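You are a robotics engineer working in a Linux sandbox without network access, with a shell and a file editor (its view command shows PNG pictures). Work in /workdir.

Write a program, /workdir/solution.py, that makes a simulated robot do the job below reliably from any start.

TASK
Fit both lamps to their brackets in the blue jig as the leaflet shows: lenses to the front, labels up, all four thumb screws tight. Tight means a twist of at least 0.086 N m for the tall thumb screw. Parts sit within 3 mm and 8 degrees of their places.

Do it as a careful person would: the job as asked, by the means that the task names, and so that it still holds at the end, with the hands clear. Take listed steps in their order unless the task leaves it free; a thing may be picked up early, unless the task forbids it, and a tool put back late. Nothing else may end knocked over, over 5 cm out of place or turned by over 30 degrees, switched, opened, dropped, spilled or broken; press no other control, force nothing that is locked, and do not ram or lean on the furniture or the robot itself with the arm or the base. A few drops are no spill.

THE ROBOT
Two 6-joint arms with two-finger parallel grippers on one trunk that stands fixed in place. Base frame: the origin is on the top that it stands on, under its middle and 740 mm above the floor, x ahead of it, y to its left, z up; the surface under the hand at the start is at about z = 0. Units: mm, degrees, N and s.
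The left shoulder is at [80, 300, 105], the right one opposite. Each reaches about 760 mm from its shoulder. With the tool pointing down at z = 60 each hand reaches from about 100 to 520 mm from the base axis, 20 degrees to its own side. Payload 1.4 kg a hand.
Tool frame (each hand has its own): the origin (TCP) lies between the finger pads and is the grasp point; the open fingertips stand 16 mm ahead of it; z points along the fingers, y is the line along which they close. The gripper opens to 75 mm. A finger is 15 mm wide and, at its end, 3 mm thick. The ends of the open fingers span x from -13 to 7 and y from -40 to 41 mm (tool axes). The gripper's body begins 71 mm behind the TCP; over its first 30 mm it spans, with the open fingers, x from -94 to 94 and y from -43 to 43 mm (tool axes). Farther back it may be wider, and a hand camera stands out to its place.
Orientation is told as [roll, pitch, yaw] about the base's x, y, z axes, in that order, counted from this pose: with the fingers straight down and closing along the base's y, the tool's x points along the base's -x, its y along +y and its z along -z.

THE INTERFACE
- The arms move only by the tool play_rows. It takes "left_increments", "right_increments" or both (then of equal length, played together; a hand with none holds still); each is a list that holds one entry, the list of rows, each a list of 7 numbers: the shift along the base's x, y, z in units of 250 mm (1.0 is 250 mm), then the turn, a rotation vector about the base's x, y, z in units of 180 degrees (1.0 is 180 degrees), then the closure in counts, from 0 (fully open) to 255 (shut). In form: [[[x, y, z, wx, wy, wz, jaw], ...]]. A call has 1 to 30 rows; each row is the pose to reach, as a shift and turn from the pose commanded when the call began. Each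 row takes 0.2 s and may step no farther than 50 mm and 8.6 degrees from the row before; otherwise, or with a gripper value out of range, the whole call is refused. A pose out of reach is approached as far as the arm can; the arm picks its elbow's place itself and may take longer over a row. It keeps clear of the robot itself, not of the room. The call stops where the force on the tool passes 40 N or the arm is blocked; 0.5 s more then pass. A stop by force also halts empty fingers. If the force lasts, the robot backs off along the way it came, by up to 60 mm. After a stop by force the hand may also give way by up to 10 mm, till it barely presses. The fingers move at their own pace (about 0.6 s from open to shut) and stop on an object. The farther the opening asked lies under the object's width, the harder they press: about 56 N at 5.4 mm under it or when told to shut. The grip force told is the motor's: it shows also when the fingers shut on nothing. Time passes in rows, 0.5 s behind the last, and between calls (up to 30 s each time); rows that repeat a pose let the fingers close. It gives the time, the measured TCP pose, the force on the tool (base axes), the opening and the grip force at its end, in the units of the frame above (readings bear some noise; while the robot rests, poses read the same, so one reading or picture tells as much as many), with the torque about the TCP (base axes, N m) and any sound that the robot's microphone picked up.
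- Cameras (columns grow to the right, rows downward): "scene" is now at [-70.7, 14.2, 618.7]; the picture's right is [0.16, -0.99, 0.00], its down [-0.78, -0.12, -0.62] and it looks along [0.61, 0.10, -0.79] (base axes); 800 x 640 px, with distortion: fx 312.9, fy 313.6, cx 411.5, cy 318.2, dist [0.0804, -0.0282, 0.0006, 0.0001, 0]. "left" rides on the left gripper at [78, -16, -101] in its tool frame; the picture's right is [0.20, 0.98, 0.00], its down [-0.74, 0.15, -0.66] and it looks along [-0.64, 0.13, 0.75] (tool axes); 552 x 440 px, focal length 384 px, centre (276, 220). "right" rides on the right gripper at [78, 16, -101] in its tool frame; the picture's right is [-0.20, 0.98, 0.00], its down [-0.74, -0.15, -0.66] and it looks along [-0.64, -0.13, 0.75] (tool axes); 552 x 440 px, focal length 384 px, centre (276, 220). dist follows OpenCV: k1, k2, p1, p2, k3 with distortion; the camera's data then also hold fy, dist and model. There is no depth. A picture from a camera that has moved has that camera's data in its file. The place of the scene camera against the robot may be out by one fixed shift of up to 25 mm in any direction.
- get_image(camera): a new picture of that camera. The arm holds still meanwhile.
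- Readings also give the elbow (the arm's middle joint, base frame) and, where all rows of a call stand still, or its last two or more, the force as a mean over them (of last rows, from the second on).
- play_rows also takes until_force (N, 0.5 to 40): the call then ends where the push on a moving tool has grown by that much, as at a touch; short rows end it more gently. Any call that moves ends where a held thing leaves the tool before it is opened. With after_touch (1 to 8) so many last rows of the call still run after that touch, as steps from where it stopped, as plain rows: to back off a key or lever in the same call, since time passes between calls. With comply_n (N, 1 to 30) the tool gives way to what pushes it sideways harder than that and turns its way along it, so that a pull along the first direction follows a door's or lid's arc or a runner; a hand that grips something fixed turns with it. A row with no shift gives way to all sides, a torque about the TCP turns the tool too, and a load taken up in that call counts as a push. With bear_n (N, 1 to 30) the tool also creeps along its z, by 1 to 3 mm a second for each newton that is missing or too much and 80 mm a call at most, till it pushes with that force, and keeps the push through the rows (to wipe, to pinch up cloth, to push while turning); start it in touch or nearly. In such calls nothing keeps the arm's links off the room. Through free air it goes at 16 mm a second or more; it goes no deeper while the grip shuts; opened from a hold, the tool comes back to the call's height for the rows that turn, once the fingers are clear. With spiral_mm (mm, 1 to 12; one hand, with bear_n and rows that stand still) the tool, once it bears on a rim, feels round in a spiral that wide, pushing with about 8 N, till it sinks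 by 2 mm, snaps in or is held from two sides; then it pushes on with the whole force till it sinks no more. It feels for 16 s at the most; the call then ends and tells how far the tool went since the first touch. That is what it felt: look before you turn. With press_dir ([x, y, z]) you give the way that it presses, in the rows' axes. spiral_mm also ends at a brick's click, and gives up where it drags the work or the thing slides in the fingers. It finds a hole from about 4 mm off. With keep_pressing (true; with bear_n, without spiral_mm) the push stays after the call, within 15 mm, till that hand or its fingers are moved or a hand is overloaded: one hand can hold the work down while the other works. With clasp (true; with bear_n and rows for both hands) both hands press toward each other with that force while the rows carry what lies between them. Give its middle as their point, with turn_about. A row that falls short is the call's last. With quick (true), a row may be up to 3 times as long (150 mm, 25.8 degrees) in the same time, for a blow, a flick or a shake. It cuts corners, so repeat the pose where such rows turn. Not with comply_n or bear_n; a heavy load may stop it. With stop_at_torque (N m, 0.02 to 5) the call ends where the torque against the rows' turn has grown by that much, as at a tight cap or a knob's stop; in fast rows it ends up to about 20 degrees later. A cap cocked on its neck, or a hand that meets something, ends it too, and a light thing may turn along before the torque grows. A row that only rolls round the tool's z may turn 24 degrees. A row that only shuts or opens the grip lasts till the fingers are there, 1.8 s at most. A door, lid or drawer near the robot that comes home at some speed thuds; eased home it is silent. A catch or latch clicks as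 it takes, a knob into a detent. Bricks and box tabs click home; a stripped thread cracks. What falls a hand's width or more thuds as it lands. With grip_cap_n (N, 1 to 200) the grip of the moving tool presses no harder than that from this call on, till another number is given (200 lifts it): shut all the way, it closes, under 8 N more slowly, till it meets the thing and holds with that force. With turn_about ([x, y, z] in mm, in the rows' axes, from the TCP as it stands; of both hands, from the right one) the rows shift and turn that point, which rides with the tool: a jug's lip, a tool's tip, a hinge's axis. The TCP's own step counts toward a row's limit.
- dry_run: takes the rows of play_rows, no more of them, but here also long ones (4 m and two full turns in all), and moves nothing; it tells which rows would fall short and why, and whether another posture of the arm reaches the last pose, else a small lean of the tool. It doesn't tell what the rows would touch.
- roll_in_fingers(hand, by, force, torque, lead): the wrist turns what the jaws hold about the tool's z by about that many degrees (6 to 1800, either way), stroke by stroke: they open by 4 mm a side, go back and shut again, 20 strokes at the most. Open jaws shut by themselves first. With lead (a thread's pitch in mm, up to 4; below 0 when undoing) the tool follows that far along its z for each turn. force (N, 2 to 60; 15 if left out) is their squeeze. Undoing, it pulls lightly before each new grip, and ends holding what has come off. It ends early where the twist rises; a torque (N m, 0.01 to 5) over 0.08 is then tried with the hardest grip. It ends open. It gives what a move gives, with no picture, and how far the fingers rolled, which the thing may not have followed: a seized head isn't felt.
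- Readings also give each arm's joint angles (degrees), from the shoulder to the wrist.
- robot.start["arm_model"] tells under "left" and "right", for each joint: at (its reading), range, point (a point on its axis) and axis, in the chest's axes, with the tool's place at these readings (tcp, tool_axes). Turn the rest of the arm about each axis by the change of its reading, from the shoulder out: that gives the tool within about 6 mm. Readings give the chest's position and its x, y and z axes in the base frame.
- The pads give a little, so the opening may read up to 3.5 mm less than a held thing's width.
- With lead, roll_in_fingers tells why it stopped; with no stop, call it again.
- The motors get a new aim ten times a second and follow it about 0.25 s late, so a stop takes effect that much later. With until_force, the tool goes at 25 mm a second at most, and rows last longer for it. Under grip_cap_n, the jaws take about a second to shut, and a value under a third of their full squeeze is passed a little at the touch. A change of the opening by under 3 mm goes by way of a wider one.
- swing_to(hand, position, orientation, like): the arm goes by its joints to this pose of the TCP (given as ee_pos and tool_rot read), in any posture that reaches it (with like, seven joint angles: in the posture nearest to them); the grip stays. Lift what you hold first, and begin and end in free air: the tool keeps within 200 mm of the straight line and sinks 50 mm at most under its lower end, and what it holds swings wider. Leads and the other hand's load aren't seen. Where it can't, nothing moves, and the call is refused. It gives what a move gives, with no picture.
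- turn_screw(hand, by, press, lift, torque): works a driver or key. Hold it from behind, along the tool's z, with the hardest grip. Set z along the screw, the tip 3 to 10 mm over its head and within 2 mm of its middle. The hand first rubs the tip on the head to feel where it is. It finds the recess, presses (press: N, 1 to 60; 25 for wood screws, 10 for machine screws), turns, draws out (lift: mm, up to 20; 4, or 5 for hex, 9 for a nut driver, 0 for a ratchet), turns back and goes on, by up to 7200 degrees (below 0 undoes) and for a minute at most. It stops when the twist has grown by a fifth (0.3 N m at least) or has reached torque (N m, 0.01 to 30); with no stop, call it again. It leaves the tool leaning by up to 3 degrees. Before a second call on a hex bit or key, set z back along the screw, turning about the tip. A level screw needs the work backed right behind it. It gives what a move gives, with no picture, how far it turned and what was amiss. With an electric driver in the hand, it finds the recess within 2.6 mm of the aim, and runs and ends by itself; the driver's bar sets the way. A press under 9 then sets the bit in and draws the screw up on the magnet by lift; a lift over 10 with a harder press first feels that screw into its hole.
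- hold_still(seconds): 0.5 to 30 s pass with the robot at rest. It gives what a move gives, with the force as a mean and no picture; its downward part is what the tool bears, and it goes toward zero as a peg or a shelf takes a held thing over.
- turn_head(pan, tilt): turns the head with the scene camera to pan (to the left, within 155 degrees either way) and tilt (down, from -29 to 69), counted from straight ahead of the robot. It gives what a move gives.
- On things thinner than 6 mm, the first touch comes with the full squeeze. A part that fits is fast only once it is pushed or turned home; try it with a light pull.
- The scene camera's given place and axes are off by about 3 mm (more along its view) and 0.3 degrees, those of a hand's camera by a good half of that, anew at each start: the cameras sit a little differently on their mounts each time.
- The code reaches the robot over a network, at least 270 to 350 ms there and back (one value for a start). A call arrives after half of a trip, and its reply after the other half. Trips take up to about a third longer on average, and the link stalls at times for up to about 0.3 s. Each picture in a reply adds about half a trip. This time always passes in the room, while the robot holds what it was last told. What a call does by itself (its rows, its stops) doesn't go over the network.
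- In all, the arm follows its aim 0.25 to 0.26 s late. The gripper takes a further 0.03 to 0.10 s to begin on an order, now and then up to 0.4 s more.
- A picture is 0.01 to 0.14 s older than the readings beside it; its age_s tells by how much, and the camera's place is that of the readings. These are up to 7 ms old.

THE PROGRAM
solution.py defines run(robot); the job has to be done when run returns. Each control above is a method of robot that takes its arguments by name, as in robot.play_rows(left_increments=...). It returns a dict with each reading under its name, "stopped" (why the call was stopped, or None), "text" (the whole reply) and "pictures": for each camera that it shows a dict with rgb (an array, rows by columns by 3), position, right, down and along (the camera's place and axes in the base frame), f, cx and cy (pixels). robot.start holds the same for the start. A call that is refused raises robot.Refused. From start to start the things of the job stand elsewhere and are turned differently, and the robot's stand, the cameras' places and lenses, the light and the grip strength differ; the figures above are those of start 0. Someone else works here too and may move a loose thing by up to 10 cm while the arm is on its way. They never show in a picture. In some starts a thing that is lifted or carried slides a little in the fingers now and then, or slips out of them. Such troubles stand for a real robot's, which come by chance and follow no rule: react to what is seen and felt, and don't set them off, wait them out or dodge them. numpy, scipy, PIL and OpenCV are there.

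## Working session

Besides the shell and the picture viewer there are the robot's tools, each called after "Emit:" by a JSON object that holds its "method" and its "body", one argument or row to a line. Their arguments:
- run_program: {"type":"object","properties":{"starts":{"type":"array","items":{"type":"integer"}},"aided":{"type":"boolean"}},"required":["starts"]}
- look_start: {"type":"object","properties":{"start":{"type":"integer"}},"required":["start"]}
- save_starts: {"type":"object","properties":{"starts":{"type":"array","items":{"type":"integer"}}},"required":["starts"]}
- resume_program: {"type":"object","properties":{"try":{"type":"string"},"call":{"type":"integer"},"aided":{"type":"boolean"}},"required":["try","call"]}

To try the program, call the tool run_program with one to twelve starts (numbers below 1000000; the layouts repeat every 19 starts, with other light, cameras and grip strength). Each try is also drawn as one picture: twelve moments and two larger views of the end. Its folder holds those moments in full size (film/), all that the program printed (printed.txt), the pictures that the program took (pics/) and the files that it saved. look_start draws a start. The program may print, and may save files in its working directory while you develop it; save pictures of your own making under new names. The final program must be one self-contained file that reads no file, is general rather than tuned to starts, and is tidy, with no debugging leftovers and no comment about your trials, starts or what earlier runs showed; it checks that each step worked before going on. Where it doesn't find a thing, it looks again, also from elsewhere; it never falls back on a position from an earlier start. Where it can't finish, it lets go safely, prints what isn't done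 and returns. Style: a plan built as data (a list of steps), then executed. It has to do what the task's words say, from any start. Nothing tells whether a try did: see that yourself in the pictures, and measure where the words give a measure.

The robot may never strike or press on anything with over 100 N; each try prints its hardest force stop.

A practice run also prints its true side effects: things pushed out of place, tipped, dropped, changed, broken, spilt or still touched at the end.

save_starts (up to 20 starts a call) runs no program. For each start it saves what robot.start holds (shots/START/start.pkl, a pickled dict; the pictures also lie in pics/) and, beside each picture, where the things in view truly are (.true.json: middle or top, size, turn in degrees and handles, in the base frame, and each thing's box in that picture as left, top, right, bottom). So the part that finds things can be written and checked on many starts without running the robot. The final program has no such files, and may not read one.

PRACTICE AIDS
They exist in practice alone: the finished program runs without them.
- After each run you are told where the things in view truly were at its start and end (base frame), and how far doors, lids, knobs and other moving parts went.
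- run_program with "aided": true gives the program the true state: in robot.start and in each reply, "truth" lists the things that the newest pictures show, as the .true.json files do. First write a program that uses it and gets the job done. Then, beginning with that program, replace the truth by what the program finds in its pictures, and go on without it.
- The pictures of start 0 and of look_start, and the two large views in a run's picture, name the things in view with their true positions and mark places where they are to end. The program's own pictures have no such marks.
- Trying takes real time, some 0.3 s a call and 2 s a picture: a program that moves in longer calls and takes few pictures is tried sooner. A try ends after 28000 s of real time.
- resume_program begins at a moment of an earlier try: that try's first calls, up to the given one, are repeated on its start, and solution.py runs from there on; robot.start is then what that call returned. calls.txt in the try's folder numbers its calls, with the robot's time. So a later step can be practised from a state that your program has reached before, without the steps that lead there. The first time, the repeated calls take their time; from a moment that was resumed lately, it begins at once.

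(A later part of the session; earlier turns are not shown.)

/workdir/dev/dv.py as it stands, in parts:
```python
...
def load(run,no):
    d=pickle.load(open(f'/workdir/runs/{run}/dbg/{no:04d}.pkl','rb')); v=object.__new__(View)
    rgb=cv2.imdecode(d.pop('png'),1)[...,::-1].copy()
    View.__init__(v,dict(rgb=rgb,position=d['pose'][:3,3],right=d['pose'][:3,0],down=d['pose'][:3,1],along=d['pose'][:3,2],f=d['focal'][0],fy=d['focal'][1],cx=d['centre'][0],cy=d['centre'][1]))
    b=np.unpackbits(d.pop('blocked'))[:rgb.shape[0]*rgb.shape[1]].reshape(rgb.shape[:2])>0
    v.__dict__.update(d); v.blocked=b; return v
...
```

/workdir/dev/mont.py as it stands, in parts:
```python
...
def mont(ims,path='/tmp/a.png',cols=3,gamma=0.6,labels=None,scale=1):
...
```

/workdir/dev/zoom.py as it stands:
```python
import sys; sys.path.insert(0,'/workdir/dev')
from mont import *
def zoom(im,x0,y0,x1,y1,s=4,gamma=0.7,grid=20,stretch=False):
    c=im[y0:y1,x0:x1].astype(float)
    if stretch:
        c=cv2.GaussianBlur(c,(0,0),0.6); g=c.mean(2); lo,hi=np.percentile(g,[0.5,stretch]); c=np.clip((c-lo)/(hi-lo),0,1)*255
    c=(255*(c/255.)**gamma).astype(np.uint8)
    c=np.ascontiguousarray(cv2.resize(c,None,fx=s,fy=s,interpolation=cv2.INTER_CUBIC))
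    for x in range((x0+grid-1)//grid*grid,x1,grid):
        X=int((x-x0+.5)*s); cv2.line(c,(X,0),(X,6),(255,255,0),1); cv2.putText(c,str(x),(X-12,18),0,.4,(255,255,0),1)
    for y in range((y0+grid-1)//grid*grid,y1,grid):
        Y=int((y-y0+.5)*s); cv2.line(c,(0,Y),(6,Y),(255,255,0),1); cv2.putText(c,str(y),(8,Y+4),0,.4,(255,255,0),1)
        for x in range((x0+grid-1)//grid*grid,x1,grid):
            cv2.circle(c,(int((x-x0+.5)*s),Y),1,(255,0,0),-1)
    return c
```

```bash
cd /workdir; cat src/f_cell.py src/g_survey.py
```

```text
# ---------------------------------------------------------------- what stands where, and getting about

LANES = np.arange(-600.0, 601.0, 40.0)  # strips of the table, by their y


def dotted(solid, spacing):
    """Points about spacing apart all over the faces of a box."""
    low, high = solid.min(0), solid.max(0)
    axes = [np.linspace(a, b, int((b - a) / spacing) + 2) for a, b in zip(low, high)]
    points = np.stack(np.meshgrid(*axes), -1).reshape(-1, 3)
    return points[((points == low) | (points == high)).any(1)]


def hand_points(arm):
    """Points on the hand less its fingers, in the tool's frame."""
    camera = box(-16, 16, -16, 16, -24, 2)
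    return np.vstack([dotted(box(-94, 14, -48, 48, -101, -66), 25), apply(arm.mount, dotted(camera, 20)),
                      dotted(box(14, 60, -15, 15, -115, -85), 25)])


def finger_points(opening):
    solids = finger_solids(opening)
    return np.vstack([solid[:4] + (solid[4:] - solid[:4]) * f for solid in solids for f in (0, 0.33, 0.67)])


class Thing:
    """A loose part. Its pose is in the base frame, or in the tool's frame while it is held."""

    def __init__(self, shape, pose):
        self.shape, self.pose, self.fitted = shape, pose, False


class Cell:
    """The robot and what it knows of its surroundings."""

    def __init__(self, robot):
        self.robot = robot
        self.arms = {hand: Arm(robot, hand) for hand in SIDE}
        self.left, self.right = self.arms["left"], self.arms["right"]
        self.jig, self.things, self.head_shift = None, [], np.zeros(3)
        self.backdrop = np.full(len(LANES), 1000.0)

    def nest(self, number):
        return self.jig @ shift(number * NEST_PITCH * X)

    def scenery(self, view, but=None):
        """The shapes that may hide another, posed in the camera's frame."""
        items = [(JIG, self.jig)] if but not in (JIG, NEST) else []
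        items += [(thing.shape, thing.pose) for thing in self.things if thing is not but]
        items += [(arm.load.shape, arm.pose @ arm.load.pose) for arm in self.arms.values() if arm.load not in (None, but)]
        items = [(shape, inv(view.pose) @ pose) for shape, pose in items]
        return [(shape, pose) for shape, pose in items if pose[2, 3] > 20 and norm(pose[:3, 3]) < 500]

    def obstacles(self, but=None):
        """Boxes, as (pose, corners), around everything on the table."""
        boxes = [(self.jig, box(-50, 187, -55, 55, -NEST_TOP, 8 - NEST_TOP))]
        boxes += [(self.nest(k), solid) for k in (0, 1)
                  for solid in (box(-28, 34, -45, 45, -10, 9), box(-28, 34, -24, 24, -NEST_TOP, 29))]
        for thing in self.things:
            if thing is not but:
                boxes.append((thing.pose, thing.shape.corners))
            if thing.shape is SCREW and HOLDER_TOP < thing.pose[2, 3] < 30:
                boxes.append((shift(*thing.pose[:2, 3], 0), box(-45, 45, -45, 45, 0, HOLDER_TOP)))
        return [(inv(pose), corners.min(0), corners.max(0)) for pose, corners in boxes]

    def room(self, arm, joints, boxes, whole=True):
        """The least distance from the arm to the surroundings; whole takes in the fingers and their load."""
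        tool, pivots, _ = arm.chain.unfold(joints)
        spine = np.vstack([pivots[2:5], apply(tool, [-44, 0, -170]), apply(tool, [-44, 0, -120])])
        links = np.vstack([np.linspace(a, b, 5) for a, b in zip(spine, spine[1:])])
        points = [hand_points(arm)]
        if whole:
            points.append(finger_points(arm.opening))
            if arm.load:
                points.append(apply(arm.load.pose, dotted(arm.load.shape.corners, 25)))
        points = np.vstack([links, apply(tool, np.vstack(points))])
        distance = np.minimum(points[:, 2], (np.interp(points[:, 1], LANES, self.backdrop) - points[:, 0]) * 0.89
                              + points[:, 2] * 0.45)
        for to_box, low, high in boxes:
            beyond = np.abs(apply(to_box, points) - (low + high) / 2) - (high - low) / 2
            distance = np.minimum(distance, norm(np.maximum(beyond, 0), axis=1) + np.minimum(beyond.max(1), 0))
        distance[:len(links)] -= 38
        return distance.min()

    def travel(self, arm, goal):
        """Take an arm to these joint angles, over whatever lies between."""
        def raised(joints, height):
            pose = arm.chain.pose(joints)
            if pose[2, 3] >= height:
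                return joints
            return arm.chain.solve(shift((height - pose[2, 3]) * Z) @ pose, joints, 4, LEANING)[0]

        def between(a, b):
            step = gap(arm.chain.pose(b), arm.chain.pose(a))
            count = int(max(norm(step[:3]) / 30, norm(step[3:]) / 7, np.abs(b - a).max() / 7)) + 1
            return np.linspace(a, b, count + 1)[1:] if np.abs(b - a).max() > 0.01 else np.empty((0, 6))

        boxes, start, options = self.obstacles(), arm.joints, []
        ends = [(arm.chain.pose(q)[:3, 3], self.room(arm, q, boxes)) for q in (start, goal)]
        for height in (0, 110, 150, 190, 230, 270):
            stops = [start, raised(start, height), raised(goal, height), goal]
            path = np.vstack([between(a, b) for a, b in zip(stops, stops[1:])] + [goal])
            wanted = [min([30] + [room + 0.15 * norm(arm.chain.pose(q)[:3, 3] - end) for end, room in ends]) for q in path]
            options.append((min(self.room(arm, q, boxes) - need for q, need in zip(path, wanted)), path))
            if options[-1][0] > -2:
                break
        path = max(options, key=lambda option: option[0])[1]
        arm.play(arm.led(np.vstack([path, goal, goal])))

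    def choose(self, arm, options, but=None):
        """Of (merit, poses, tag) options, the tag of the one that the arm reaches with the most room."""
        boxes, ranked = self.obstacles(but), []
        for merit, poses, tag in options:
            postures = [arm.posture(pose) for pose in poses]
            if all(q is not None for q in postures):
                room = min(self.room(arm, q, boxes, whole=False) for q in postures)
                ranked.append((merit + min(room, 20) + 3 * min(room - 6, 0), tag))
        if not ranked:
            raise Trouble(f"the {arm.hand} hand cannot reach there")
        return max(ranked, key=lambda entry: entry[0])[1]

    def go(self, arm, pose):
        """Travel to a pose to look from, leaning the hand or keeping higher where it has to."""
        boxes = self.obstacles()
        for rise in range(0, 100, 10):
            joints = arm.posture(shift(rise * Z) @ pose, exact=False)
            if self.room(arm, joints, boxes) > 24:
                break
        self.travel(arm, joints)

    def park(self, arm):
        goal = np.array([55 * arm.side * arm.chain.axes[0, 2], 5, 85, 65, 90, 0])
        if np.abs(goal - arm.joints).max() > 8:
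            self.travel(arm, goal)

    # -------- seeing

    def head_view(self, pan=5.0):
        self.robot.turn_head(pan=pan, tilt=58.0)
        view = View(self.robot.get_image(camera="scene")["pictures"]["scene"])
        view.pose = shift(self.head_shift) @ view.pose
        for arm in self.arms.values():
            tool, pivots, _ = arm.chain.unfold(arm.joints)
            spine = np.vstack([pivots[0] * [1, 1, 0], pivots[1:5], apply(tool, [-40, 0, -80]), tool[:3, 3]])
            ball = prism(circle(48, 8), 2, -40, 40)
            solids = [np.vstack([a + ball, b + ball]) for a, b in zip(spine, spine[1:])]
            view.blocked |= view.cover(solids + [spine[0] + box(-45, 50, -110, 110, 0, 10)], inv(view.pose))
        return view

    def sight(self, view, shape, pose, mm, degrees, but=None, axes=np.eye(4)):
        """Fit a shape near a pose in the base frame, which may be off by mm and degrees along the given axes."""
        to_camera = inv(view.pose)
        guess = to_camera @ pose
        reach = np.clip(1.5 * np.max(mm) * view.focal[0] / max(guess[2, 3], 80), 5, 18)
        fit = Fit(view, shape, guess, spread(mm, degrees, to_camera @ axes), reach, self.scenery(view, but or shape))
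        fit.place = view.pose @ fit.pose
        return fit


# ---------------------------------------------------------------- surveying the table and calibrating the arms

STANCES = {BRACKET: upright(0, range(0, 180, 15)), LAMP: upright(LAMP_HALF_HEIGHT, range(0, 360, 20)),
           SCREW: [shift(0, 0, HOLDER_TOP + HEAD_LENGTH / 2)]}


def on_table(points):
    return (points[:, 0] > 70) & (points[:, 0] < 640) & (np.abs(points[:, 1]) < 580)


def find_jig(cell, view):
    found = search(view, JIG, blueness(view), upright(NEST_TOP, range(-30, 31, 6)), on_table)
    if not found or found[0][0] < 0.6:
        raise Trouble("the jig is not in sight")
    cell.jig = found[0][1]


def find_backdrop(cell, view):
    """For each strip of the table, the x at which the leaflet or the wall begins."""
    red, green, _ = np.moveaxis(view.smooth, 2, 0)
    xs = np.arange(cell.jig[0, 3] + 190, 800, 3.0)
    grid = np.stack(np.meshgrid(xs, LANES, [0.0]), -1)[:, :, 0]
    pixels = view.pixels(apply(inv(view.pose), grid))
    ground = np.median(red[~view.blocked & (green > 1.15 * red)])
    pale = (sample(red, pixels) > 1.35 * ground) & (sample(red / (green + 1), pixels) > 0.88)
    edge = np.where(pale.any(1), xs[pale.argmax(1)], xs[-1])
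    cell.backdrop = np.minimum(np.minimum(np.r_[edge[1:], edge[-1]], np.r_[edge[0], edge[:-1]]), edge)


def spot_things(cell, view, where, shapes=(LAMP, BRACKET, SCREW), least=0.5):
    """The loose things that a picture shows, the likeliest first."""
    def free(points):
        before_backdrop = points[:, 0] < np.interp(points[:, 1], LANES, cell.backdrop) + 25
        return on_table(points) & before_backdrop & where(points)

    likeness, blocked, things = darkness(view), view.blocked, []
    for thing in cell.things:
        if thing.fitted:
            view.blocked = view.blocked | view.cover(thing.shape.solids, inv(view.pose) @ thing.pose, 2)
    found = [(score, shape, pose) for shape in shapes
             for score, pose in apart(search(view, shape, likeness, STANCES[shape], free), 25, least)]
    taken = np.zeros_like(blocked)
    for score, shape, pose in sorted(found, key=lambda entry: -entry[0] + 0.15 * (entry[1] is SCREW)):
        mask = view.cover(shape.solids, inv(view.pose) @ pose)
        if (mask & taken).sum() < 0.3 * mask.sum():
            things.append(Thing(shape, pose))
            things[-1].score = score
            taken |= mask
    view.blocked = blocked
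    return things


def survey(cell, pan=5.0):
    """Look over the table with the head and list the loose things anew."""
    for arm in cell.arms.values():
        cell.park(arm)
    view = cell.head_view(pan)
    find_backdrop(cell, view)
    cell.things = [thing for thing in cell.things if thing.fitted] + spot_things(cell, view, on_table)
    return view


def get_ready(cell):
    """Find the jig, clear the head's view and find how the hand cameras sit."""
    find_jig(cell, cell.head_view())
    for arm in cell.arms.values():
        arm.sync()
        arm.move(shift(-70, 0, 90) @ turn_in_place(arm.pose, Y, -15), pace=25)
        cell.park(arm)
        if arm.find_mount() < 0.6:
            raise Trouble(f"the {arm.hand} camera does not show its fingers well")
    survey(cell)


def turn_in_place(pose, axis, degrees):
    return nudged(pose, np.r_[0, 0, 0, axis * degrees])


def facing(arm, target, attitude, distance):
    """A pose of the tool, turned as given, from which its camera has the target just over the fingertips."""
    pose = attitude.copy()
    pose[:3, 3] = target - pose[:3, :3] @ apply(arm.mount, distance * unit(np.array([0, -0.2, 1])))
    return pose


def from_side(arm, roll, dip):
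    """The tool's attitude for work on a screw of its own side: dipped below its axis and rolled about it."""
    toward = -arm.side * Y
    return frame(np.zeros(3), -Z, np.cross(toward, -Z), toward) @ turn(Z, arm.side * roll) @ turn(Y, dip)


def calibrate(cell):
    """Look at the jig from several postures, and find from that each joint's offset and the jig's true place."""
    rough, sightings = cell.jig, []

    def unpack(values):
        return {"left": values[:6], "right": values[6:12]}, nudged(rough, np.r_[values[12:15], 0, 0, values[15]])

    def errors(values):
        offsets, jig = unpack(values)
        terms = [values / np.r_[[1.3] * 12, 20, 20, 1, 5]]
        for arm, joints, seen, weights in sightings:
            terms.append(weights @ gap(seen, inv(arm.chain.pose(joints + offsets[arm.hand]) @ arm.mount) @ jig))
        return np.concatenate(terms)

    values = np.zeros(16)
    for arm in cell.arms.values():
        stands = [(0, tool_pose(0 * X, (0, -20, -35 * arm.side)), 250), (1, tool_pose(0 * X, (0, -25, 0)), 215),
                  (1, from_side(arm, 40, 55), 215), (0, from_side(arm, -10, 52), 215),
                  (0, tool_pose(0 * X, (0, -5, 10 * arm.side)), 195)]
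        for number, attitude, distance in stands:
            cell.go(arm, facing(arm, cell.nest(number)[:3, 3] + 8 * Z, attitude, distance))
            view = arm.look()
            guess = slide(view, JIG, inv(view.pose) @ cell.jig, blueness(view) - 0.4, 100)
            guesses = [shift(guess[:3, 3] * scale) @ guess for scale in (0, 0.05, -0.05)]
            fit = max((Fit(view, JIG, guess, spread(10, 3), 16) for guess in guesses), key=lambda f: f.support)
            if fit.share > 0.7:
                doubt = inv(fit.information + inv(spread(10, 3))) + spread(1.0, 0.25)
                sightings.append((arm, arm.read_joints, fit.pose, np.linalg.cholesky(inv(doubt)).T))
                values = least_squares(errors, values, loss="soft_l1", f_scale=2.0).x
                offsets, cell.jig = unpack(values)
                for each in cell.arms.values():
                    each.offsets = offsets[each.hand]
        cell.park(arm)
        if sum(sighting[0] is arm for sighting in sightings) < 3:
            raise Trouble(f"the {arm.hand} camera did not find the jig")
    view = cell.head_view()
    guess = slide(view, JIG, inv(view.pose) @ cell.jig, blueness(view) - 0.4, 24)
    guess = shift(guess[:3, 3]) @ shift(-(inv(view.pose) @ cell.jig)[:3, 3]) @ inv(view.pose) @ cell.jig
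    cell.head_shift += cell.jig[:3, 3] - (view.pose @ Fit(view, JIG, guess, spread(12, 0.3), 4).pose)[:3, 3]
    survey(cell)
```

```bash
cd /workdir; cat src/h_carry.py dev/x3.py; cat dev/lib.py dev/dv.py
```

```text
# ---------------------------------------------------------------- picking parts up and seating them

def pitched(tip, degrees):
    """A tool pose with the fingertips at a point, closing along y, and the hand leaning toward -x."""
    return shift(tip) @ turn(Y, -degrees) @ DOWN @ shift(-16 * Z)


def backed(pose, distance):
    return pose @ shift(-distance * Z)


def see_standing(cell, view, thing, mm):
    """Refine the pose of a thing that stands on the table; tells whether it is there."""
    fit = cell.sight(view, thing.shape, thing.pose, [mm, mm, 1.5], [0.5, 0.5, 1.5 * mm], but=thing)
    if fit.share > 0.7 and fit.support > 40:
        thing.pose = fit.place
        return True
    return False


def seek(cell, view, thing):
    """Find a thing in a hand's picture, although it may have been moved; tells whether it is there."""
    expected = thing.pose
    others = [other for other in cell.things if other is not thing and other.shape is thing.shape]
    found = spot_things(cell, view, lambda points: norm(points[:, :2] - expected[:2, 3], axis=1) < 150,
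                        [thing.shape], 0.3)
    found = [seen for seen in found if all(norm(seen.pose[:2, 3] - other.pose[:2, 3]) > 25 for other in others)]
    for seen in sorted(found, key=lambda seen: norm(seen.pose[:2, 3] - expected[:2, 3])):
        thing.pose = seen.pose
        if see_standing(cell, view, thing, 5):
            return True
    thing.pose = expected
    return False


def grasp_options(thing, seat):
    """Ways to hold a bracket or a lamp with which it can be both picked up and seated."""
    turns_and_sides = product((0, 180), (1, -1)) if thing.shape is BRACKET else [(0, 0)]
    for (flip, side), pitch in product(turns_and_sides, range(5, 50, 5)):
        if thing.shape is BRACKET:
            grasp = pitched((0, side * (EAR_FACE - EAR_THICKNESS / 2), AXIS_HEIGHT - 13), pitch)
        else:
            grasp = pitched((0, 0, 13 + 5.5 * np.sin(np.radians(pitch))), pitch)
        at_table, at_seat = thing.pose @ turn(Z, flip) @ grasp, seat @ grasp
        yield -0.2 * abs(pitch - 15), [at_table, backed(at_table, 32), at_seat, shift(36 * Z) @ at_seat], (flip, grasp)


def pick_up(cell, arm, thing, seat):
    """Grasp a bracket or a lamp and lift it."""
    middle = thing.shape.corners.mean(0)
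    for _ in range(4):
        flip, grasp = cell.choose(arm, grasp_options(thing, seat), but=thing)
        thing.pose = before = thing.pose @ turn(Z, flip)
        cell.go(arm, facing(arm, apply(thing.pose, middle), thing.pose @ grasp, 215))
        if not seek(cell, arm.look(), thing):
            raise Trouble("the part is not where it was seen")
        if thing.shape is BRACKET and thing.pose[:3, 0] @ before[:3, 0] < 0:
            thing.pose = thing.pose @ turn(Z, 180)
        if norm(gap(thing.pose, before) * [1, 1, 1, 1, 1, 2]) > 40:
            continue
        arm.settle(backed(thing.pose @ grasp, 32), tolerance=2.5, tries=2, pace=14)
        if see_standing(cell, arm.look(), thing, 3):
            break
    else:
        raise Trouble("the part does not stay in one place")
    if thing.shape is BRACKET:
        arm.open_to(24)
    arm.settle(backed(thing.pose @ grasp, 26), tolerance=1.5, tries=2)
    arm.ease(thing.pose @ grasp, pace=4)
    arm.open_to(0)
    width = EAR_THICKNESS if thing.shape is BRACKET else LAMP_WIDTH
    if abs(arm.opening - width) > 5:
        arm.open_to(75)
        arm.move(backed(arm.pose, 40))
        raise Trouble("the fingers did not close on the part")
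    cell.things.remove(thing)
    arm.load, thing.pose = thing, inv(grasp)
    arm.move(shift(45 * Z) @ arm.pose, pace=12)
    see_held(cell, arm, arm.look(), 3)


def see_held(cell, arm, view, mm):
    """Refine the pose of the load in the fingers."""
    load, tool = arm.load, arm.pose
    for scale in (1, 3):
        fit = cell.sight(view, load.shape, tool @ load.pose, [mm * scale, 1, mm * scale], [1.5, 2 * mm * scale, 1.5],
                         but=load, axes=tool)
        if fit.share > 0.65:
            load.pose = inv(tool) @ fit.place
            return
    raise Trouble("the part is no longer in the fingers as it was")


def see_nest(cell, arm, view, number):
    """Where a nest is as this arm reckons its own place, by the picture if that shows enough of it."""
    fit = cell.sight(view, NEST, cell.nest(number), 2.5, 0.4)
    if fit.share > 0.7 and fit.support > 70:
        arm.nests[number] = fit.place
    return arm.nests.get(number, cell.nest(number))


def seat_part(cell, shape, number):
    """Put a bracket into a nest, or a lamp into the bracket there."""
    arm = cell.left
    in_nest = shift((AXIS_HEIGHT if shape is LAMP else 0) * Z)
    loose = [thing for thing in cell.things if thing.shape is shape and not thing.fitted]
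    if not loose:
        raise Trouble("no such part is in sight")
    thing = min(loose, key=lambda thing: norm(thing.pose[:2, 3] - cell.jig[:2, 3]))
    nest = arm.nests.get(number, cell.nest(number))
    pick_up(cell, arm, thing, nest @ in_nest)

    def tool_for(x, z):
        return nest @ shift(x, 0, z) @ in_nest @ inv(thing.pose)

    high, low, x = (54, 40, 1.0) if shape is LAMP else (40, 12, -1.5)
    cell.travel(arm, arm.posture(tool_for(x, high), exact=False))
    see_held(cell, arm, arm.look(), 1.5)
    arm.settle(tool_for(x, low), tolerance=1.5, tries=3)
    view = arm.look()
    see_held(cell, arm, view, 1.5)
    nest = see_nest(cell, arm, view, number)
    if norm(gap(tool_for(x, low), arm.pose)[:3]) > 1.2:
        arm.settle(tool_for(x, low), tolerance=1.0, tries=3)
    arm.ease(tool_for(x / 2, -1.5), pace=3)
    arm.open_to(75 if shape is LAMP else 16)
    arm.load, thing.pose = None, nest @ in_nest
    cell.things.append(thing)
    arm.ease(backed(arm.pose, 20), pace=5)
    arm.move(backed(arm.pose, 20))
    arm.open_to(75)
    cell.go(arm, facing(arm, apply(nest, 25 * Z), arm.pose, 205))
    view = arm.look()
    nest = see_nest(cell, arm, view, number)
    fit = cell.sight(view, shape, nest @ in_nest, 1.5, 2, but=thing)
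    off = gap(inv(nest) @ fit.place, in_nest)
    thing.fitted, thing.off = True, off


def main(robot):
    cell=Cell(robot)
    get_ready(cell); say('jig',cell.jig[:3,3],heading(cell.jig)); things(cell)
    calibrate(cell); say('jig',cell.jig[:3,3],heading(cell.jig),cell.left.offsets,cell.right.offsets,cell.head_shift); things(cell)
    checkpoint(cell)
    for shape,n in ((BRACKET,1),(BRACKET,0),(LAMP,1),(LAMP,0)):
        seat_part(cell,shape,n); say('seated',cell.things[-1].off); checkpoint(cell)
    cell.park(cell.left); checkpoint(cell)
import sys,glob,pickle,json
sys.path.insert(0,'/workdir/dev')
from mont import mont,pics
from zoom import zoom
import numpy as np
np.set_printoptions(precision=2,suppress=True,linewidth=170)
for f in sorted(glob.glob('/workdir/src/[a-z]_*.py')): exec(compile(open(f).read(),f,'exec'))
def draw(v,items,s=2,crop=None,gamma=.6):
    x0,y0,x1,y1=crop or (0,0,*v.rgb.shape[1::-1])
    im=cv2.resize((255*(v.rgb[y0:y1,x0:x1]/255.)**gamma).astype(np.uint8),None,fx=s,fy=s,interpolation=cv2.INTER_CUBIC)
    for j,(sh,T) in enumerate(items):
        E=Edges(v,sh,T,2,[o for k,o in enumerate(items) if k!=j])
        for u in (E.pixels-[x0,y0]+.5)*s-.5: cv2.circle(im,(int(round(u[0])),int(round(u[1]))),1 if s>1 else 0,[(255,0,0),(255,255,0),(255,0,255),(0,255,255)][j%4],-1)
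    return im
def around(v,sh,T,pad=12,size=None):
    u=v.pixels(apply(T,sh.corners)); c=(u.min(0)+u.max(0))/2; r=size/2 if size else (u.max(0)-u.min(0)).max()/2+pad
    H,W=v.rgb.shape[:2]
    return int(max(c[0]-r,0)),int(max(c[1]-r,0)),int(min(c[0]+r,W)),int(min(c[1]+r,H))
def pp(par): return {k:round(float(x),2) for k,x in par.items()}
def bundle(obs,fn,par,free,widths,psig={},tied=None):
    "obs: list of dict(view,pose,guess,doubt,others)"
    par=dict(par); p0=dict(par); n=len(free)
    for w in widths:
        sh=fn(par); dV=[]
        for a in free:
            q=dict(par); q[a]+=.01; dV.append((fn(q,True)-sh.corners)/.01)
        H=np.diag([1/psig.get(a,1.5)**2 for a in free]); b=H@np.array([par[a]-p0[a] for a in free]); keep=[]
        for o in obs:
            E=Edges(o['view'],sh,o['pose'],2.5*w+1,o.get('others',()))
            if len(E.points)<10: o['share']=0; continue
            r,wt,J=E.match(o['pose'],w); o['share']=wt[E.signed].mean()/.87; o['n']=len(r); wt=wt/(w*w)*(o['share']>.35)
            G=J[:,:3]@o['pose'][:3,:3]; i,j=sh.ends[E.edge].T
            Jp=np.array([((d[i]*(1-E.along)+d[j]*E.along)*G).sum(1) for d in dV]).T
            P=inv(o['doubt']); A=inv(J.T@(J*wt[:,None])+P); B=Jp.T@(J*wt[:,None]); g=J.T@(wt*r)+P@gap(o['pose'],o['guess'])
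            H=H+Jp.T@(Jp*wt[:,None])-B@A@B.T; b=b+Jp.T@(wt*r)-B@A@g; keep.append((o,A,B,g))
        x=-np.linalg.solve(H,b)
        for a,d in zip(free,x): par[a]+=d
        for o,A,B,g in keep: o['pose']=nudged(o['pose'],-A@(g+B.T@x))
    print('sd',dict(zip(free,np.sqrt(np.diag(inv(H))).round(2).tolist())))
    return par
def shp(tone,solids,marks,raw): return np.vstack(solids+[m for m,_ in marks]) if raw else Shape(tone,solids,marks)
def offline(path):
    G=globals(); src=open('/workdir/dev/hook.py').read()
    if 'restore' not in G:
        exec(src[src.index('NAME={'):src.index('class Spy')]+'import pickle as _pk, os as _os\n_N={}\n'+src[src.index('def restore'):src.index('def run(')],G)
    return G['restore']('/workdir/runs/'+path,None)
# dv.py RUN [numbers] [cols] [scale]: draw the debug views
from lib import *
import os
SH=dict(JIG=JIG,NEST=NEST,BRACKET=BRACKET,LAMP=LAMP,SCREW=SCREW)
def load(run,no):
    d=pickle.load(open(f'/workdir/runs/{run}/dbg/{no:04d}.pkl','rb')); v=object.__new__(View)
    rgb=cv2.imdecode(d.pop('png'),1)[...,::-1].copy()
    View.__init__(v,dict(rgb=rgb,position=d['pose'][:3,3],right=d['pose'][:3,0],down=d['pose'][:3,1],along=d['pose'][:3,2],f=d['focal'][0],fy=d['focal'][1],cx=d['centre'][0],cy=d['centre'][1]))
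    b=np.unpackbits(d.pop('blocked'))[:rgb.shape[0]*rgb.shape[1]].reshape(rgb.shape[:2])>0
    v.__dict__.update(d); v.blocked=b; return v
def nums(run): return sorted(int(f[:4]) for f in os.listdir(f'/workdir/runs/{run}/dbg'))
def show(v,s=1,crop=None):
    last={}
    for it in v.items:
        if it['name'] in SH: last[(it['name'],tuple((it['pose'][:3,3]/25).round()))]=it
    x0,y0,x1,y1=crop or (0,0,*v.rgb.shape[1::-1])
    im=cv2.resize((255*(v.rgb[y0:y1,x0:x1]/255.)**.6).astype(np.uint8),None,fx=s,fy=s,interpolation=cv2.INTER_CUBIC if s>=1 else cv2.INTER_AREA)
    for j,it in enumerate(last.values()):
        E=Edges(v,SH[it['name']],it['pose'],2,[(SH[a],b) for a,b in it['others'] if a in SH]); col=[(255,0,0),(255,255,0),(255,0,255),(0,255,255)][j%4]
        for u in (E.pixels-[x0,y0]+.5)*s-.5: cv2.circle(im,(int(round(u[0])),int(round(u[1]))),1 if s>1.5 else 0,col,-1)
        cv2.putText(im,f"{it['name']} {it['share']:.2f}",(4,32+14*j),0,.4,col,1)
    return im
if __name__=='__main__':
    run=sys.argv[1]; N=nums(run); print(N)
    if len(sys.argv)>2: N=eval(sys.argv[2])
    crop=eval(sys.argv[5]) if len(sys.argv)>5 else None
    mont([show(load(run,n),float(sys.argv[4]) if len(sys.argv)>4 else 1,crop) for n in N],cols=int(sys.argv[3]) if len(sys.argv)>3 else 3,gamma=1,labels=N)
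```

```bash
cd /workdir; ls dev runs; cat dev/NOTES*.md; ls runs/011_start6 runs/011_start6/ck; cat dev/x4.py
```

```text
dev:
an2.py
ba1.py
ba10.py
ba2.py
ba3.py
ba4.py
ba5.py
ba6.py
ba7.py
ba8.py
ba9.py
base.py
dv.py
e1.py
e2.py
e3.py
e4.py
f1.py
f2.py
fake.py
hook.py
lib.py
mk.sh
mont.py
mot.py
vis.py
x1.py
x2.py
x3.py
x4.py
zoom.py

runs:
002_start6
003_start6
004_start0
004_start6
005_start6
006_start6
007_start6
008_start6
009_start6
010_start6
011_start0
011_start11
011_start2
011_start6
012_start0
013_start11
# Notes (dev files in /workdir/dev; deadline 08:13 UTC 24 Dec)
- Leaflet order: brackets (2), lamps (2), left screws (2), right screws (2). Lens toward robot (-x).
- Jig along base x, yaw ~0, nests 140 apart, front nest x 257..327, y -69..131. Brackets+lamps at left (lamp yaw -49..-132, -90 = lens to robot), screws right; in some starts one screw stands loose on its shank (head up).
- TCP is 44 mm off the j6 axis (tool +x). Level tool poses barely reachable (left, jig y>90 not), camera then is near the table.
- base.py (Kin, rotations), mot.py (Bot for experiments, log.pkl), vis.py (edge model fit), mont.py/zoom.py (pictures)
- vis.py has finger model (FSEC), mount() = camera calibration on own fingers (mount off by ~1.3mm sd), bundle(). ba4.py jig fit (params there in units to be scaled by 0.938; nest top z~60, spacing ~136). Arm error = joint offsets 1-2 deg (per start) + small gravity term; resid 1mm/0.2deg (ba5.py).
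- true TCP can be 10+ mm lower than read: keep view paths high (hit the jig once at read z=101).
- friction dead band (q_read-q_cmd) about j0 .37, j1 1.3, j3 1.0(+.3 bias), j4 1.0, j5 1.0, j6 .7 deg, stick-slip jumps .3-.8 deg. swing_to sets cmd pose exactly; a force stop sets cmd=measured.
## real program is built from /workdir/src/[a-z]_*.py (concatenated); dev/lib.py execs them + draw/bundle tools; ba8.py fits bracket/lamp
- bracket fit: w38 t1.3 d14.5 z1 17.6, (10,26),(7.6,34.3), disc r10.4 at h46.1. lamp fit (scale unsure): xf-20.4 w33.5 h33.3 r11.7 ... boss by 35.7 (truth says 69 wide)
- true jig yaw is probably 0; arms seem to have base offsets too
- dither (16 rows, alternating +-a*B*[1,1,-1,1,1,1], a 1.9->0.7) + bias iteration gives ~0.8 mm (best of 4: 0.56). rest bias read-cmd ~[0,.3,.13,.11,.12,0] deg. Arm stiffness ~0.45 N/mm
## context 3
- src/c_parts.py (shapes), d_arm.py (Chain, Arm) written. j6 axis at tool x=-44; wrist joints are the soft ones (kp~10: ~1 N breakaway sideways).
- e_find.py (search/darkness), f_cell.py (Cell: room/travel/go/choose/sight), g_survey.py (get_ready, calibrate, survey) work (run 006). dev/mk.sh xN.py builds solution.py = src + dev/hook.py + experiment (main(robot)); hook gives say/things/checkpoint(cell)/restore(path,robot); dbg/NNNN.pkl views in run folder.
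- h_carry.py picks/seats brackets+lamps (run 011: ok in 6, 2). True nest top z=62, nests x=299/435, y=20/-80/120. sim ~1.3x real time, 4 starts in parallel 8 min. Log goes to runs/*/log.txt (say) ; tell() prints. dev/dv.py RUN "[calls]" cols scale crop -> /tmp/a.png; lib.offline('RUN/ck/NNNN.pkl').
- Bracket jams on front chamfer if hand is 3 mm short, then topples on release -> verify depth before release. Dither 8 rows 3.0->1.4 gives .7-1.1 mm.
runs/011_start6:
calls.txt
ck
dbg
film
film.png
pics
printed.txt
solution.py

runs/011_start6/ck:
0040.pkl
0063.pkl
0084.pkl
0109.pkl
0134.pkl
0135.pkl
def main(robot):
    cell=restore('/workdir/runs/011_start11/ck/0040.pkl',robot); arm=cell.left
    th=min([t for t in cell.things if t.shape is BRACKET],key=lambda t:t.pose[1,3]); th.pose=shift(185,234,0)@turn(Z,25)
    flip,grasp=cell.choose(arm,grasp_options(th,cell.nest(1)),but=th); tell(flip,grasp[:3,3])
    cell.go(arm,tool_pose([260,230,160],(0,-15,0)))
    n=0
    for m,poses,(flip,g) in grasp_options(th,cell.nest(1)):
        q=arm.posture(poses[1])
        if q is None or m not in(0,-2): continue
        step=gap(arm.chain.pose(q-arm.offsets),arm.aim)
        o=robot.dry_run(left_increments=[[[*(step[:3]/250),*(step[3:]/180),0]]])
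        say(m,flip,poses[1][:3,3],q,o['text'][:400]); 
    tell(list(o))
```

View /workdir/start0/pics/000_scene.png

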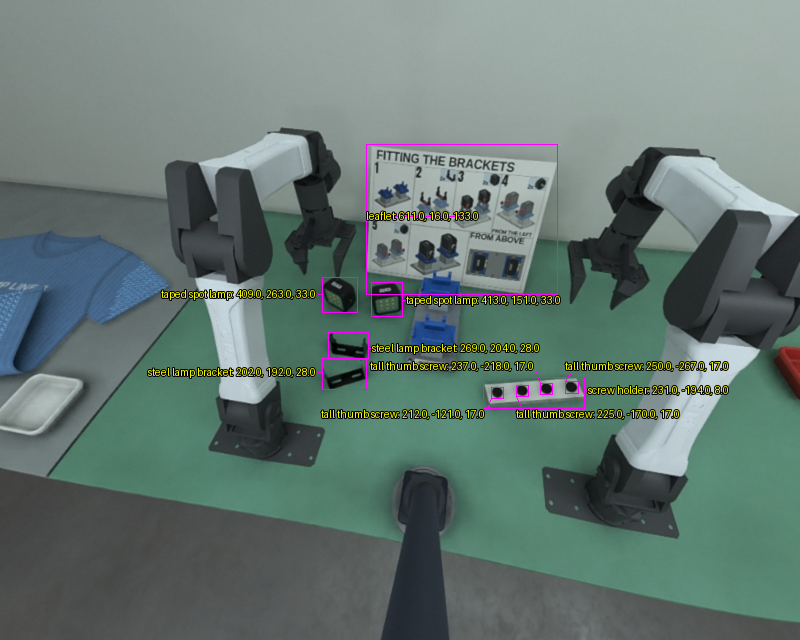

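```bash
cd /workdir; cat dev/zoom.py dev/mont.py; ls runs/011_start6/pics | head -60; ls runs/011_start6/film; ls shots; cat shots/6/pics/*scene*.true.json | head -c 3000
```

```text
import sys; sys.path.insert(0,'/workdir/dev')
from mont import *
def zoom(im,x0,y0,x1,y1,s=4,gamma=0.7,grid=20,stretch=False):
    c=im[y0:y1,x0:x1].astype(float)
    if stretch:
        c=cv2.GaussianBlur(c,(0,0),0.6); g=c.mean(2); lo,hi=np.percentile(g,[0.5,stretch]); c=np.clip((c-lo)/(hi-lo),0,1)*255
    c=(255*(c/255.)**gamma).astype(np.uint8)
    c=np.ascontiguousarray(cv2.resize(c,None,fx=s,fy=s,interpolation=cv2.INTER_CUBIC))
    for x in range((x0+grid-1)//grid*grid,x1,grid):
        X=int((x-x0+.5)*s); cv2.line(c,(X,0),(X,6),(255,255,0),1); cv2.putText(c,str(x),(X-12,18),0,.4,(255,255,0),1)
    for y in range((y0+grid-1)//grid*grid,y1,grid):
        Y=int((y-y0+.5)*s); cv2.line(c,(0,Y),(6,Y),(255,255,0),1); cv2.putText(c,str(y),(8,Y+4),0,.4,(255,255,0),1)
        for x in range((x0+grid-1)//grid*grid,x1,grid):
            cv2.circle(c,(int((x-x0+.5)*s),Y),1,(255,0,0),-1)
    return c
import sys,pickle,numpy as np,cv2
def pics(run):
    L=pickle.load(open(f'/workdir/runs/{run}/log.pkl','rb'))
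    return [o for n,k,o in L if 'pic' in o]
def mont(ims,path='/tmp/a.png',cols=3,gamma=0.6,labels=None,scale=1):
    out=[]
    for i,im in enumerate(ims):
        im=(255*(im/255.)**gamma).astype(np.uint8)
        if scale!=1: im=cv2.resize(im,None,fx=scale,fy=scale,interpolation=cv2.INTER_CUBIC if scale>1 else cv2.INTER_AREA)
        im=np.ascontiguousarray(im)
        if labels: cv2.putText(im,str(labels[i]),(4,16),0,0.55,(255,255,0),1)
        out.append(im)
    h=max(i.shape[0] for i in out); w=max(i.shape[1] for i in out)
    cols=min(cols,len(out)); W=np.zeros((h*((len(out)+cols-1)//cols),w*cols,3),np.uint8)
    for i,im in enumerate(out): W[i//cols*h:i//cols*h+im.shape[0],i%cols*w:i%cols*w+im.shape[1]]=im
    cv2.imwrite(path,W[...,::-1])
if __name__=='__main__':
    P=pics(sys.argv[1]); idx=eval(sys.argv[2]) if len(sys.argv)>2 else range(len(P))
    mont([P[i]['pic']['rgb'] for i in idx],labels=[f"{i} {P[i]['tag']}" for i in idx],cols=int(sys.argv[3]) if len(sys.argv)>3 else 3,scale=float(sys.argv[4]) if len(sys.argv)>4 else 1)
000_left.json
000_left.png
000_right.json
000_right.png
000_scene.json
000_scene.png
002_scene.json
002_scene.png
008_left.json
008_left.png
015_right.json
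015_right.png
017_scene.json
017_scene.png
020_left.json
020_left.png
022_left.json
022_left.png
025_left.json
025_left.png
027_left.json
027_left.png
031_left.json
031_left.png
036_right.json
036_right.png
038_right.json
038_right.png
041_right.json
041_right.png
043_right.json
043_right.png
047_right.json
047_right.png
051_scene.json
051_scene.png
053_scene.json
053_scene.png
057_left.json
057_left.png
060_left.json
060_left.png
067_left.json
067_left.png
070_left.json
070_left.png
072_left.json
072_left.png
082_left.json
082_left.png
085_left.json
085_left.png
087_left.json
087_left.png
094_left.json
094_left.png
097_left.json
097_left.png
099_left.json
099_left.png
00_0s.png
01_15s.png
02_39s.png
03_55s.png
04_76s.png
05_91s.png
06_116s.png
07_152s.png
08_182s.png
09_221s.png
10_278s.png
11_324s.png
0
1
10
11
12
13
14
15
16
17
18
2
3
4
5
6
7
8
9
{"time_s": 0.0, "things": [{"name": "steel lamp bracket", "centre": [204.0, 114.0, 28.0], "size": [76.0, 29.0, 56.0], "yaw": -30.0, "tilt": 0, "foot_top_z": [0.0, 57.0], "box": [374, 317, 411, 360]}, {"name": "taped spot lamp", "centre": [398.0, 157.0, 33.0], "size": [69.0, 67.0, 54.0], "yaw": -49.0, "tilt": 90, "foot_top_z": [0.0, 67.0], "box": [378, 241, 412, 280]}, {"name": "steel lamp bracket", "centre": [295.0, 261.0, 28.0], "size": [76.0, 29.0, 56.0], "yaw": -60.0, "tilt": 0, "foot_top_z": [0.0, 57.0], "box": [315, 274, 357, 305]}, {"name": "taped spot lamp", "centre": [433.0, 304.0, 33.0], "size": [69.0, 67.0, 54.0], "yaw": -97.0, "tilt": 90, "foot_top_z": [0.0, 67.0], "box": [316, 220, 353, 257]}, {"name": "tall thumb screw", "centre": [204.0, -250.0, 17.0], "size": [21.0, 21.0, 17.0], "yaw": -74.0, "tilt": 0, "foot_top_z": [8.0, 25.0], "box": [575, 370, 589, 382]}, {"name": "tall thumb screw", "centre": [190.0, -202.0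, 17.0], "size": [21.0, 21.0, 17.0], "yaw": -74.0, "tilt": 0, "foot_top_z": [8.0, 25.0], "box": [548, 371, 562, 384]}, {"name": "tall thumb screw", "centre": [177.0, -154.0, 17.0], "size": [21.0, 21.0, 17.0], "yaw": -74.0, "tilt": 0, "foot_top_z": [8.0, 25.0], "box": [522, 373, 535, 386]}, {"name": "tall thumb screw", "centre": [380.0, -156.0, 9.0], "size": [21.0, 21.0, 17.0], "yaw": -161.0, "tilt": 0, "foot_top_z": [0.0, 17.0], "box": [525, 289, 536, 299]}, {"name": "leaflet", "centre": [616.0, 135.0, 133.0], "size": [420.0, 193.0, 265.0], "yaw": -92.0, "tilt": 0, "foot_top_z": [0.0, 265.0], "box": [333, 65, 539, 247]}, {"name": "screw holder", "centre": [183.0, -178.0, 8.0], "size": [190.0, 40.0, 16.0], "yaw": -74.0, "tilt": 0, "foot_top_z": [0.0, 16.0], "box": [486, 365, 596, 396]}]}
```

View /workdir/runs/011_start6/film.png

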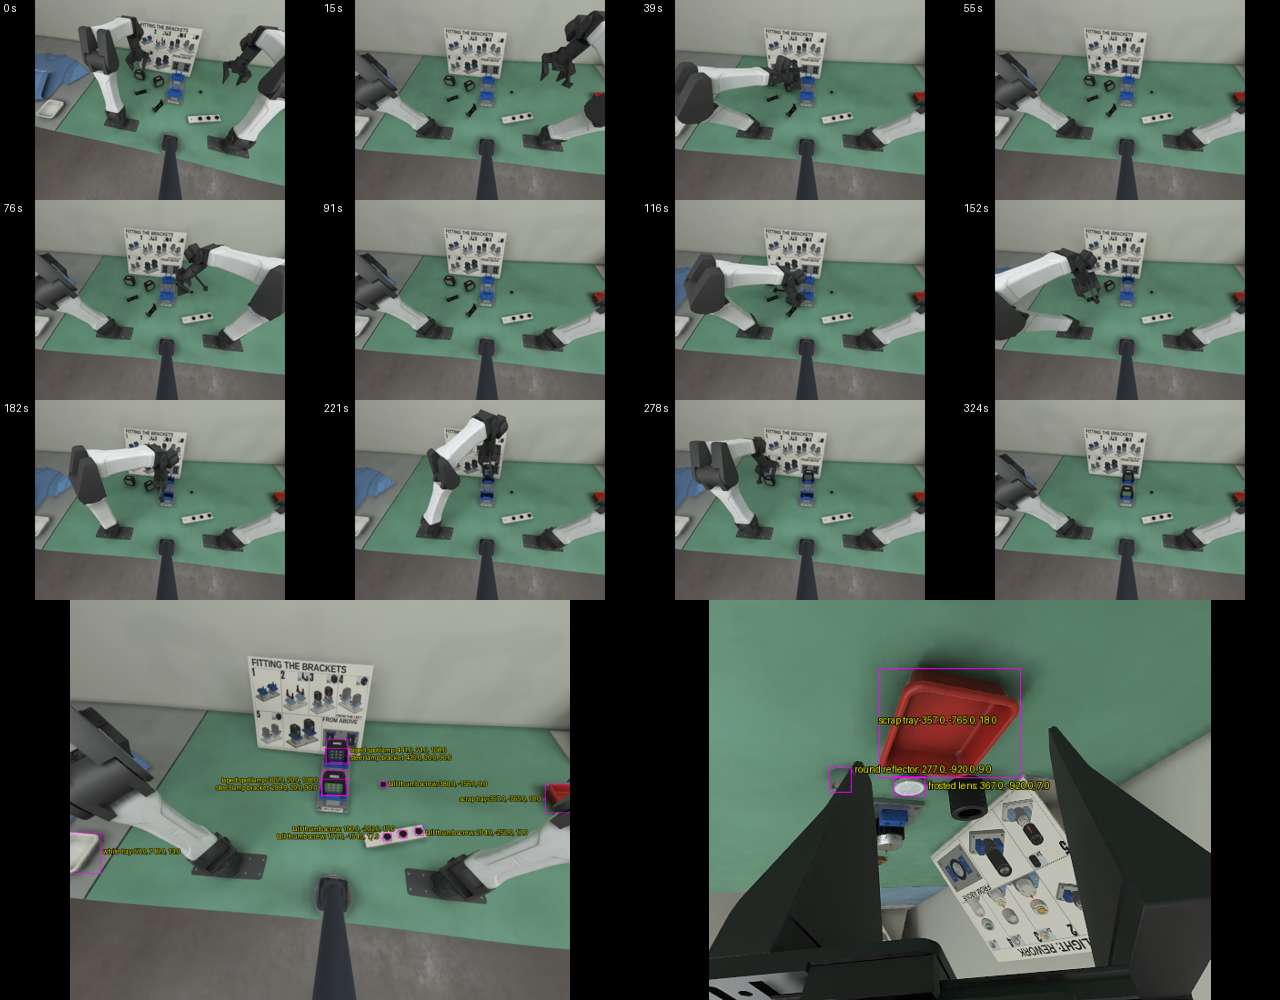

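```bash
cd /workdir; python - <<'E'
import sys; sys.path.insert(0,'dev')
from mont import *
import glob
from PIL import Image
fs=sorted(glob.glob('runs/011_start6/pics/*_left.png')+glob.glob('runs/011_start6/pics/*_right.png'))
mont([np.array(Image.open(f).convert('RGB')) for f in fs],cols=7,scale=.36,labels=[f[-13:-4] for f in fs])
im=np.array(Image.open('start0/pics/000_scene.png').convert('RGB'))
E
ls pics | head; ls /tmp/*.png
```

```text
/tmp/a.png
/tmp/m0.png
/tmp/m1.png
```

View /tmp/a.png

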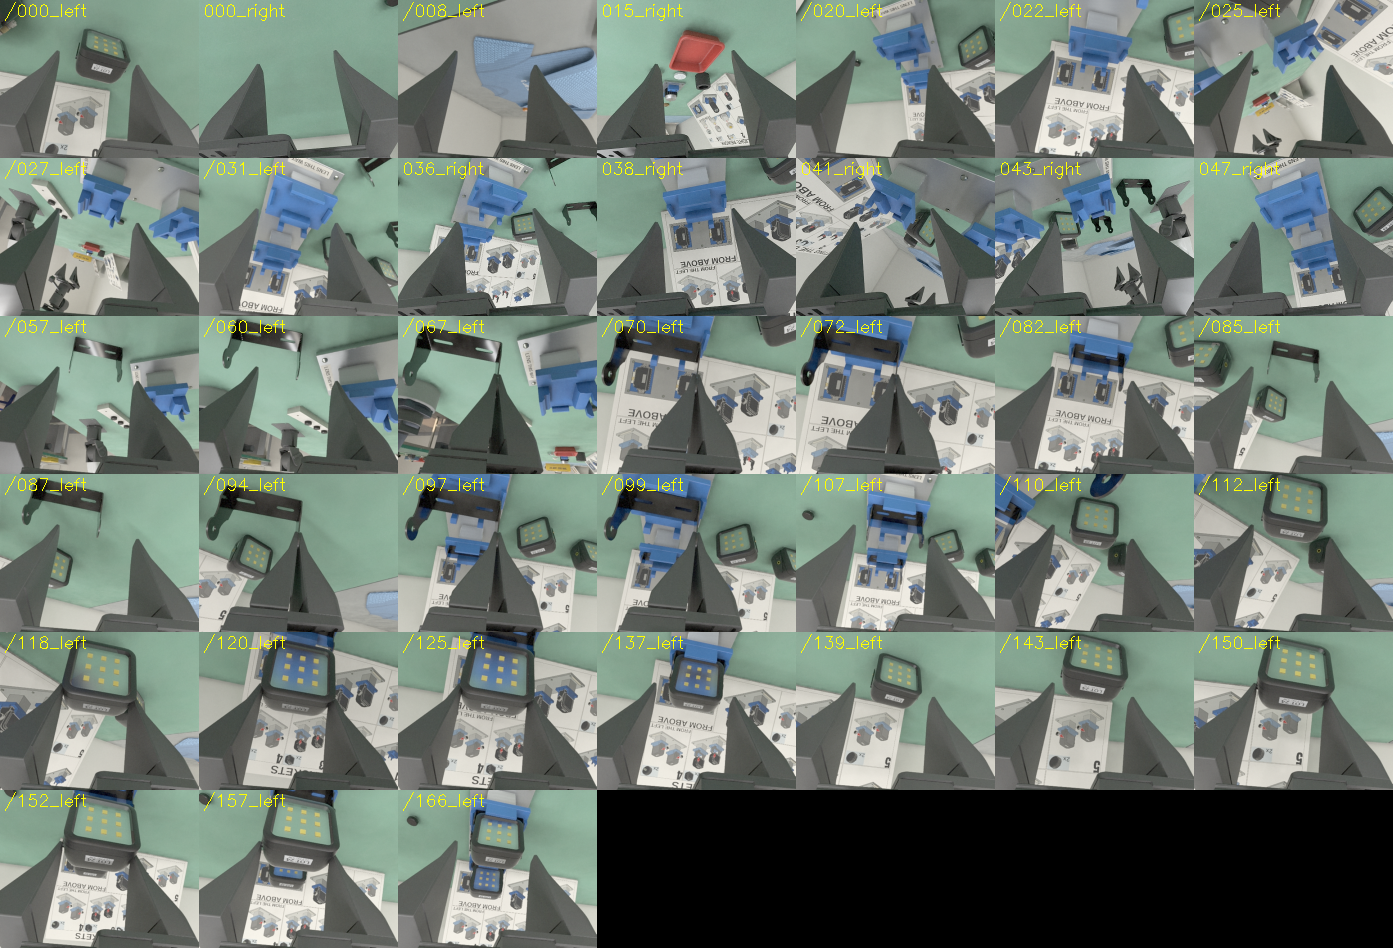

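```bash
cd /workdir; python - <<'E'
import sys; sys.path.insert(0,'dev')
from mont import *
from PIL import Image
L=lambda f:np.array(Image.open(f).convert('RGB'))
a=L('runs/011_start6/pics/137_left.png')[::-1,::-1][20:260,100:420]
b=L('runs/011_start6/pics/036_right.png')[::-1,::-1][20:260,100:420]
c=L('runs/011_start6/pics/152_left.png')[::-1,::-1][20:260,100:420]
d=L('shots/3/pics/000_scene.png')
import json
t=[x for x in json.load(open('shots/3/pics/000_scene.true.json'))['things'] if x['name']=='leaflet'][0]['box']
d=cv2.resize(d[t[1]:t[3],t[0]:t[2]],(320,240),interpolation=cv2.INTER_CUBIC)
mont([a,b,c,d],cols=2,scale=2.2,gamma=.9)
E
```

```text
(no output)
```

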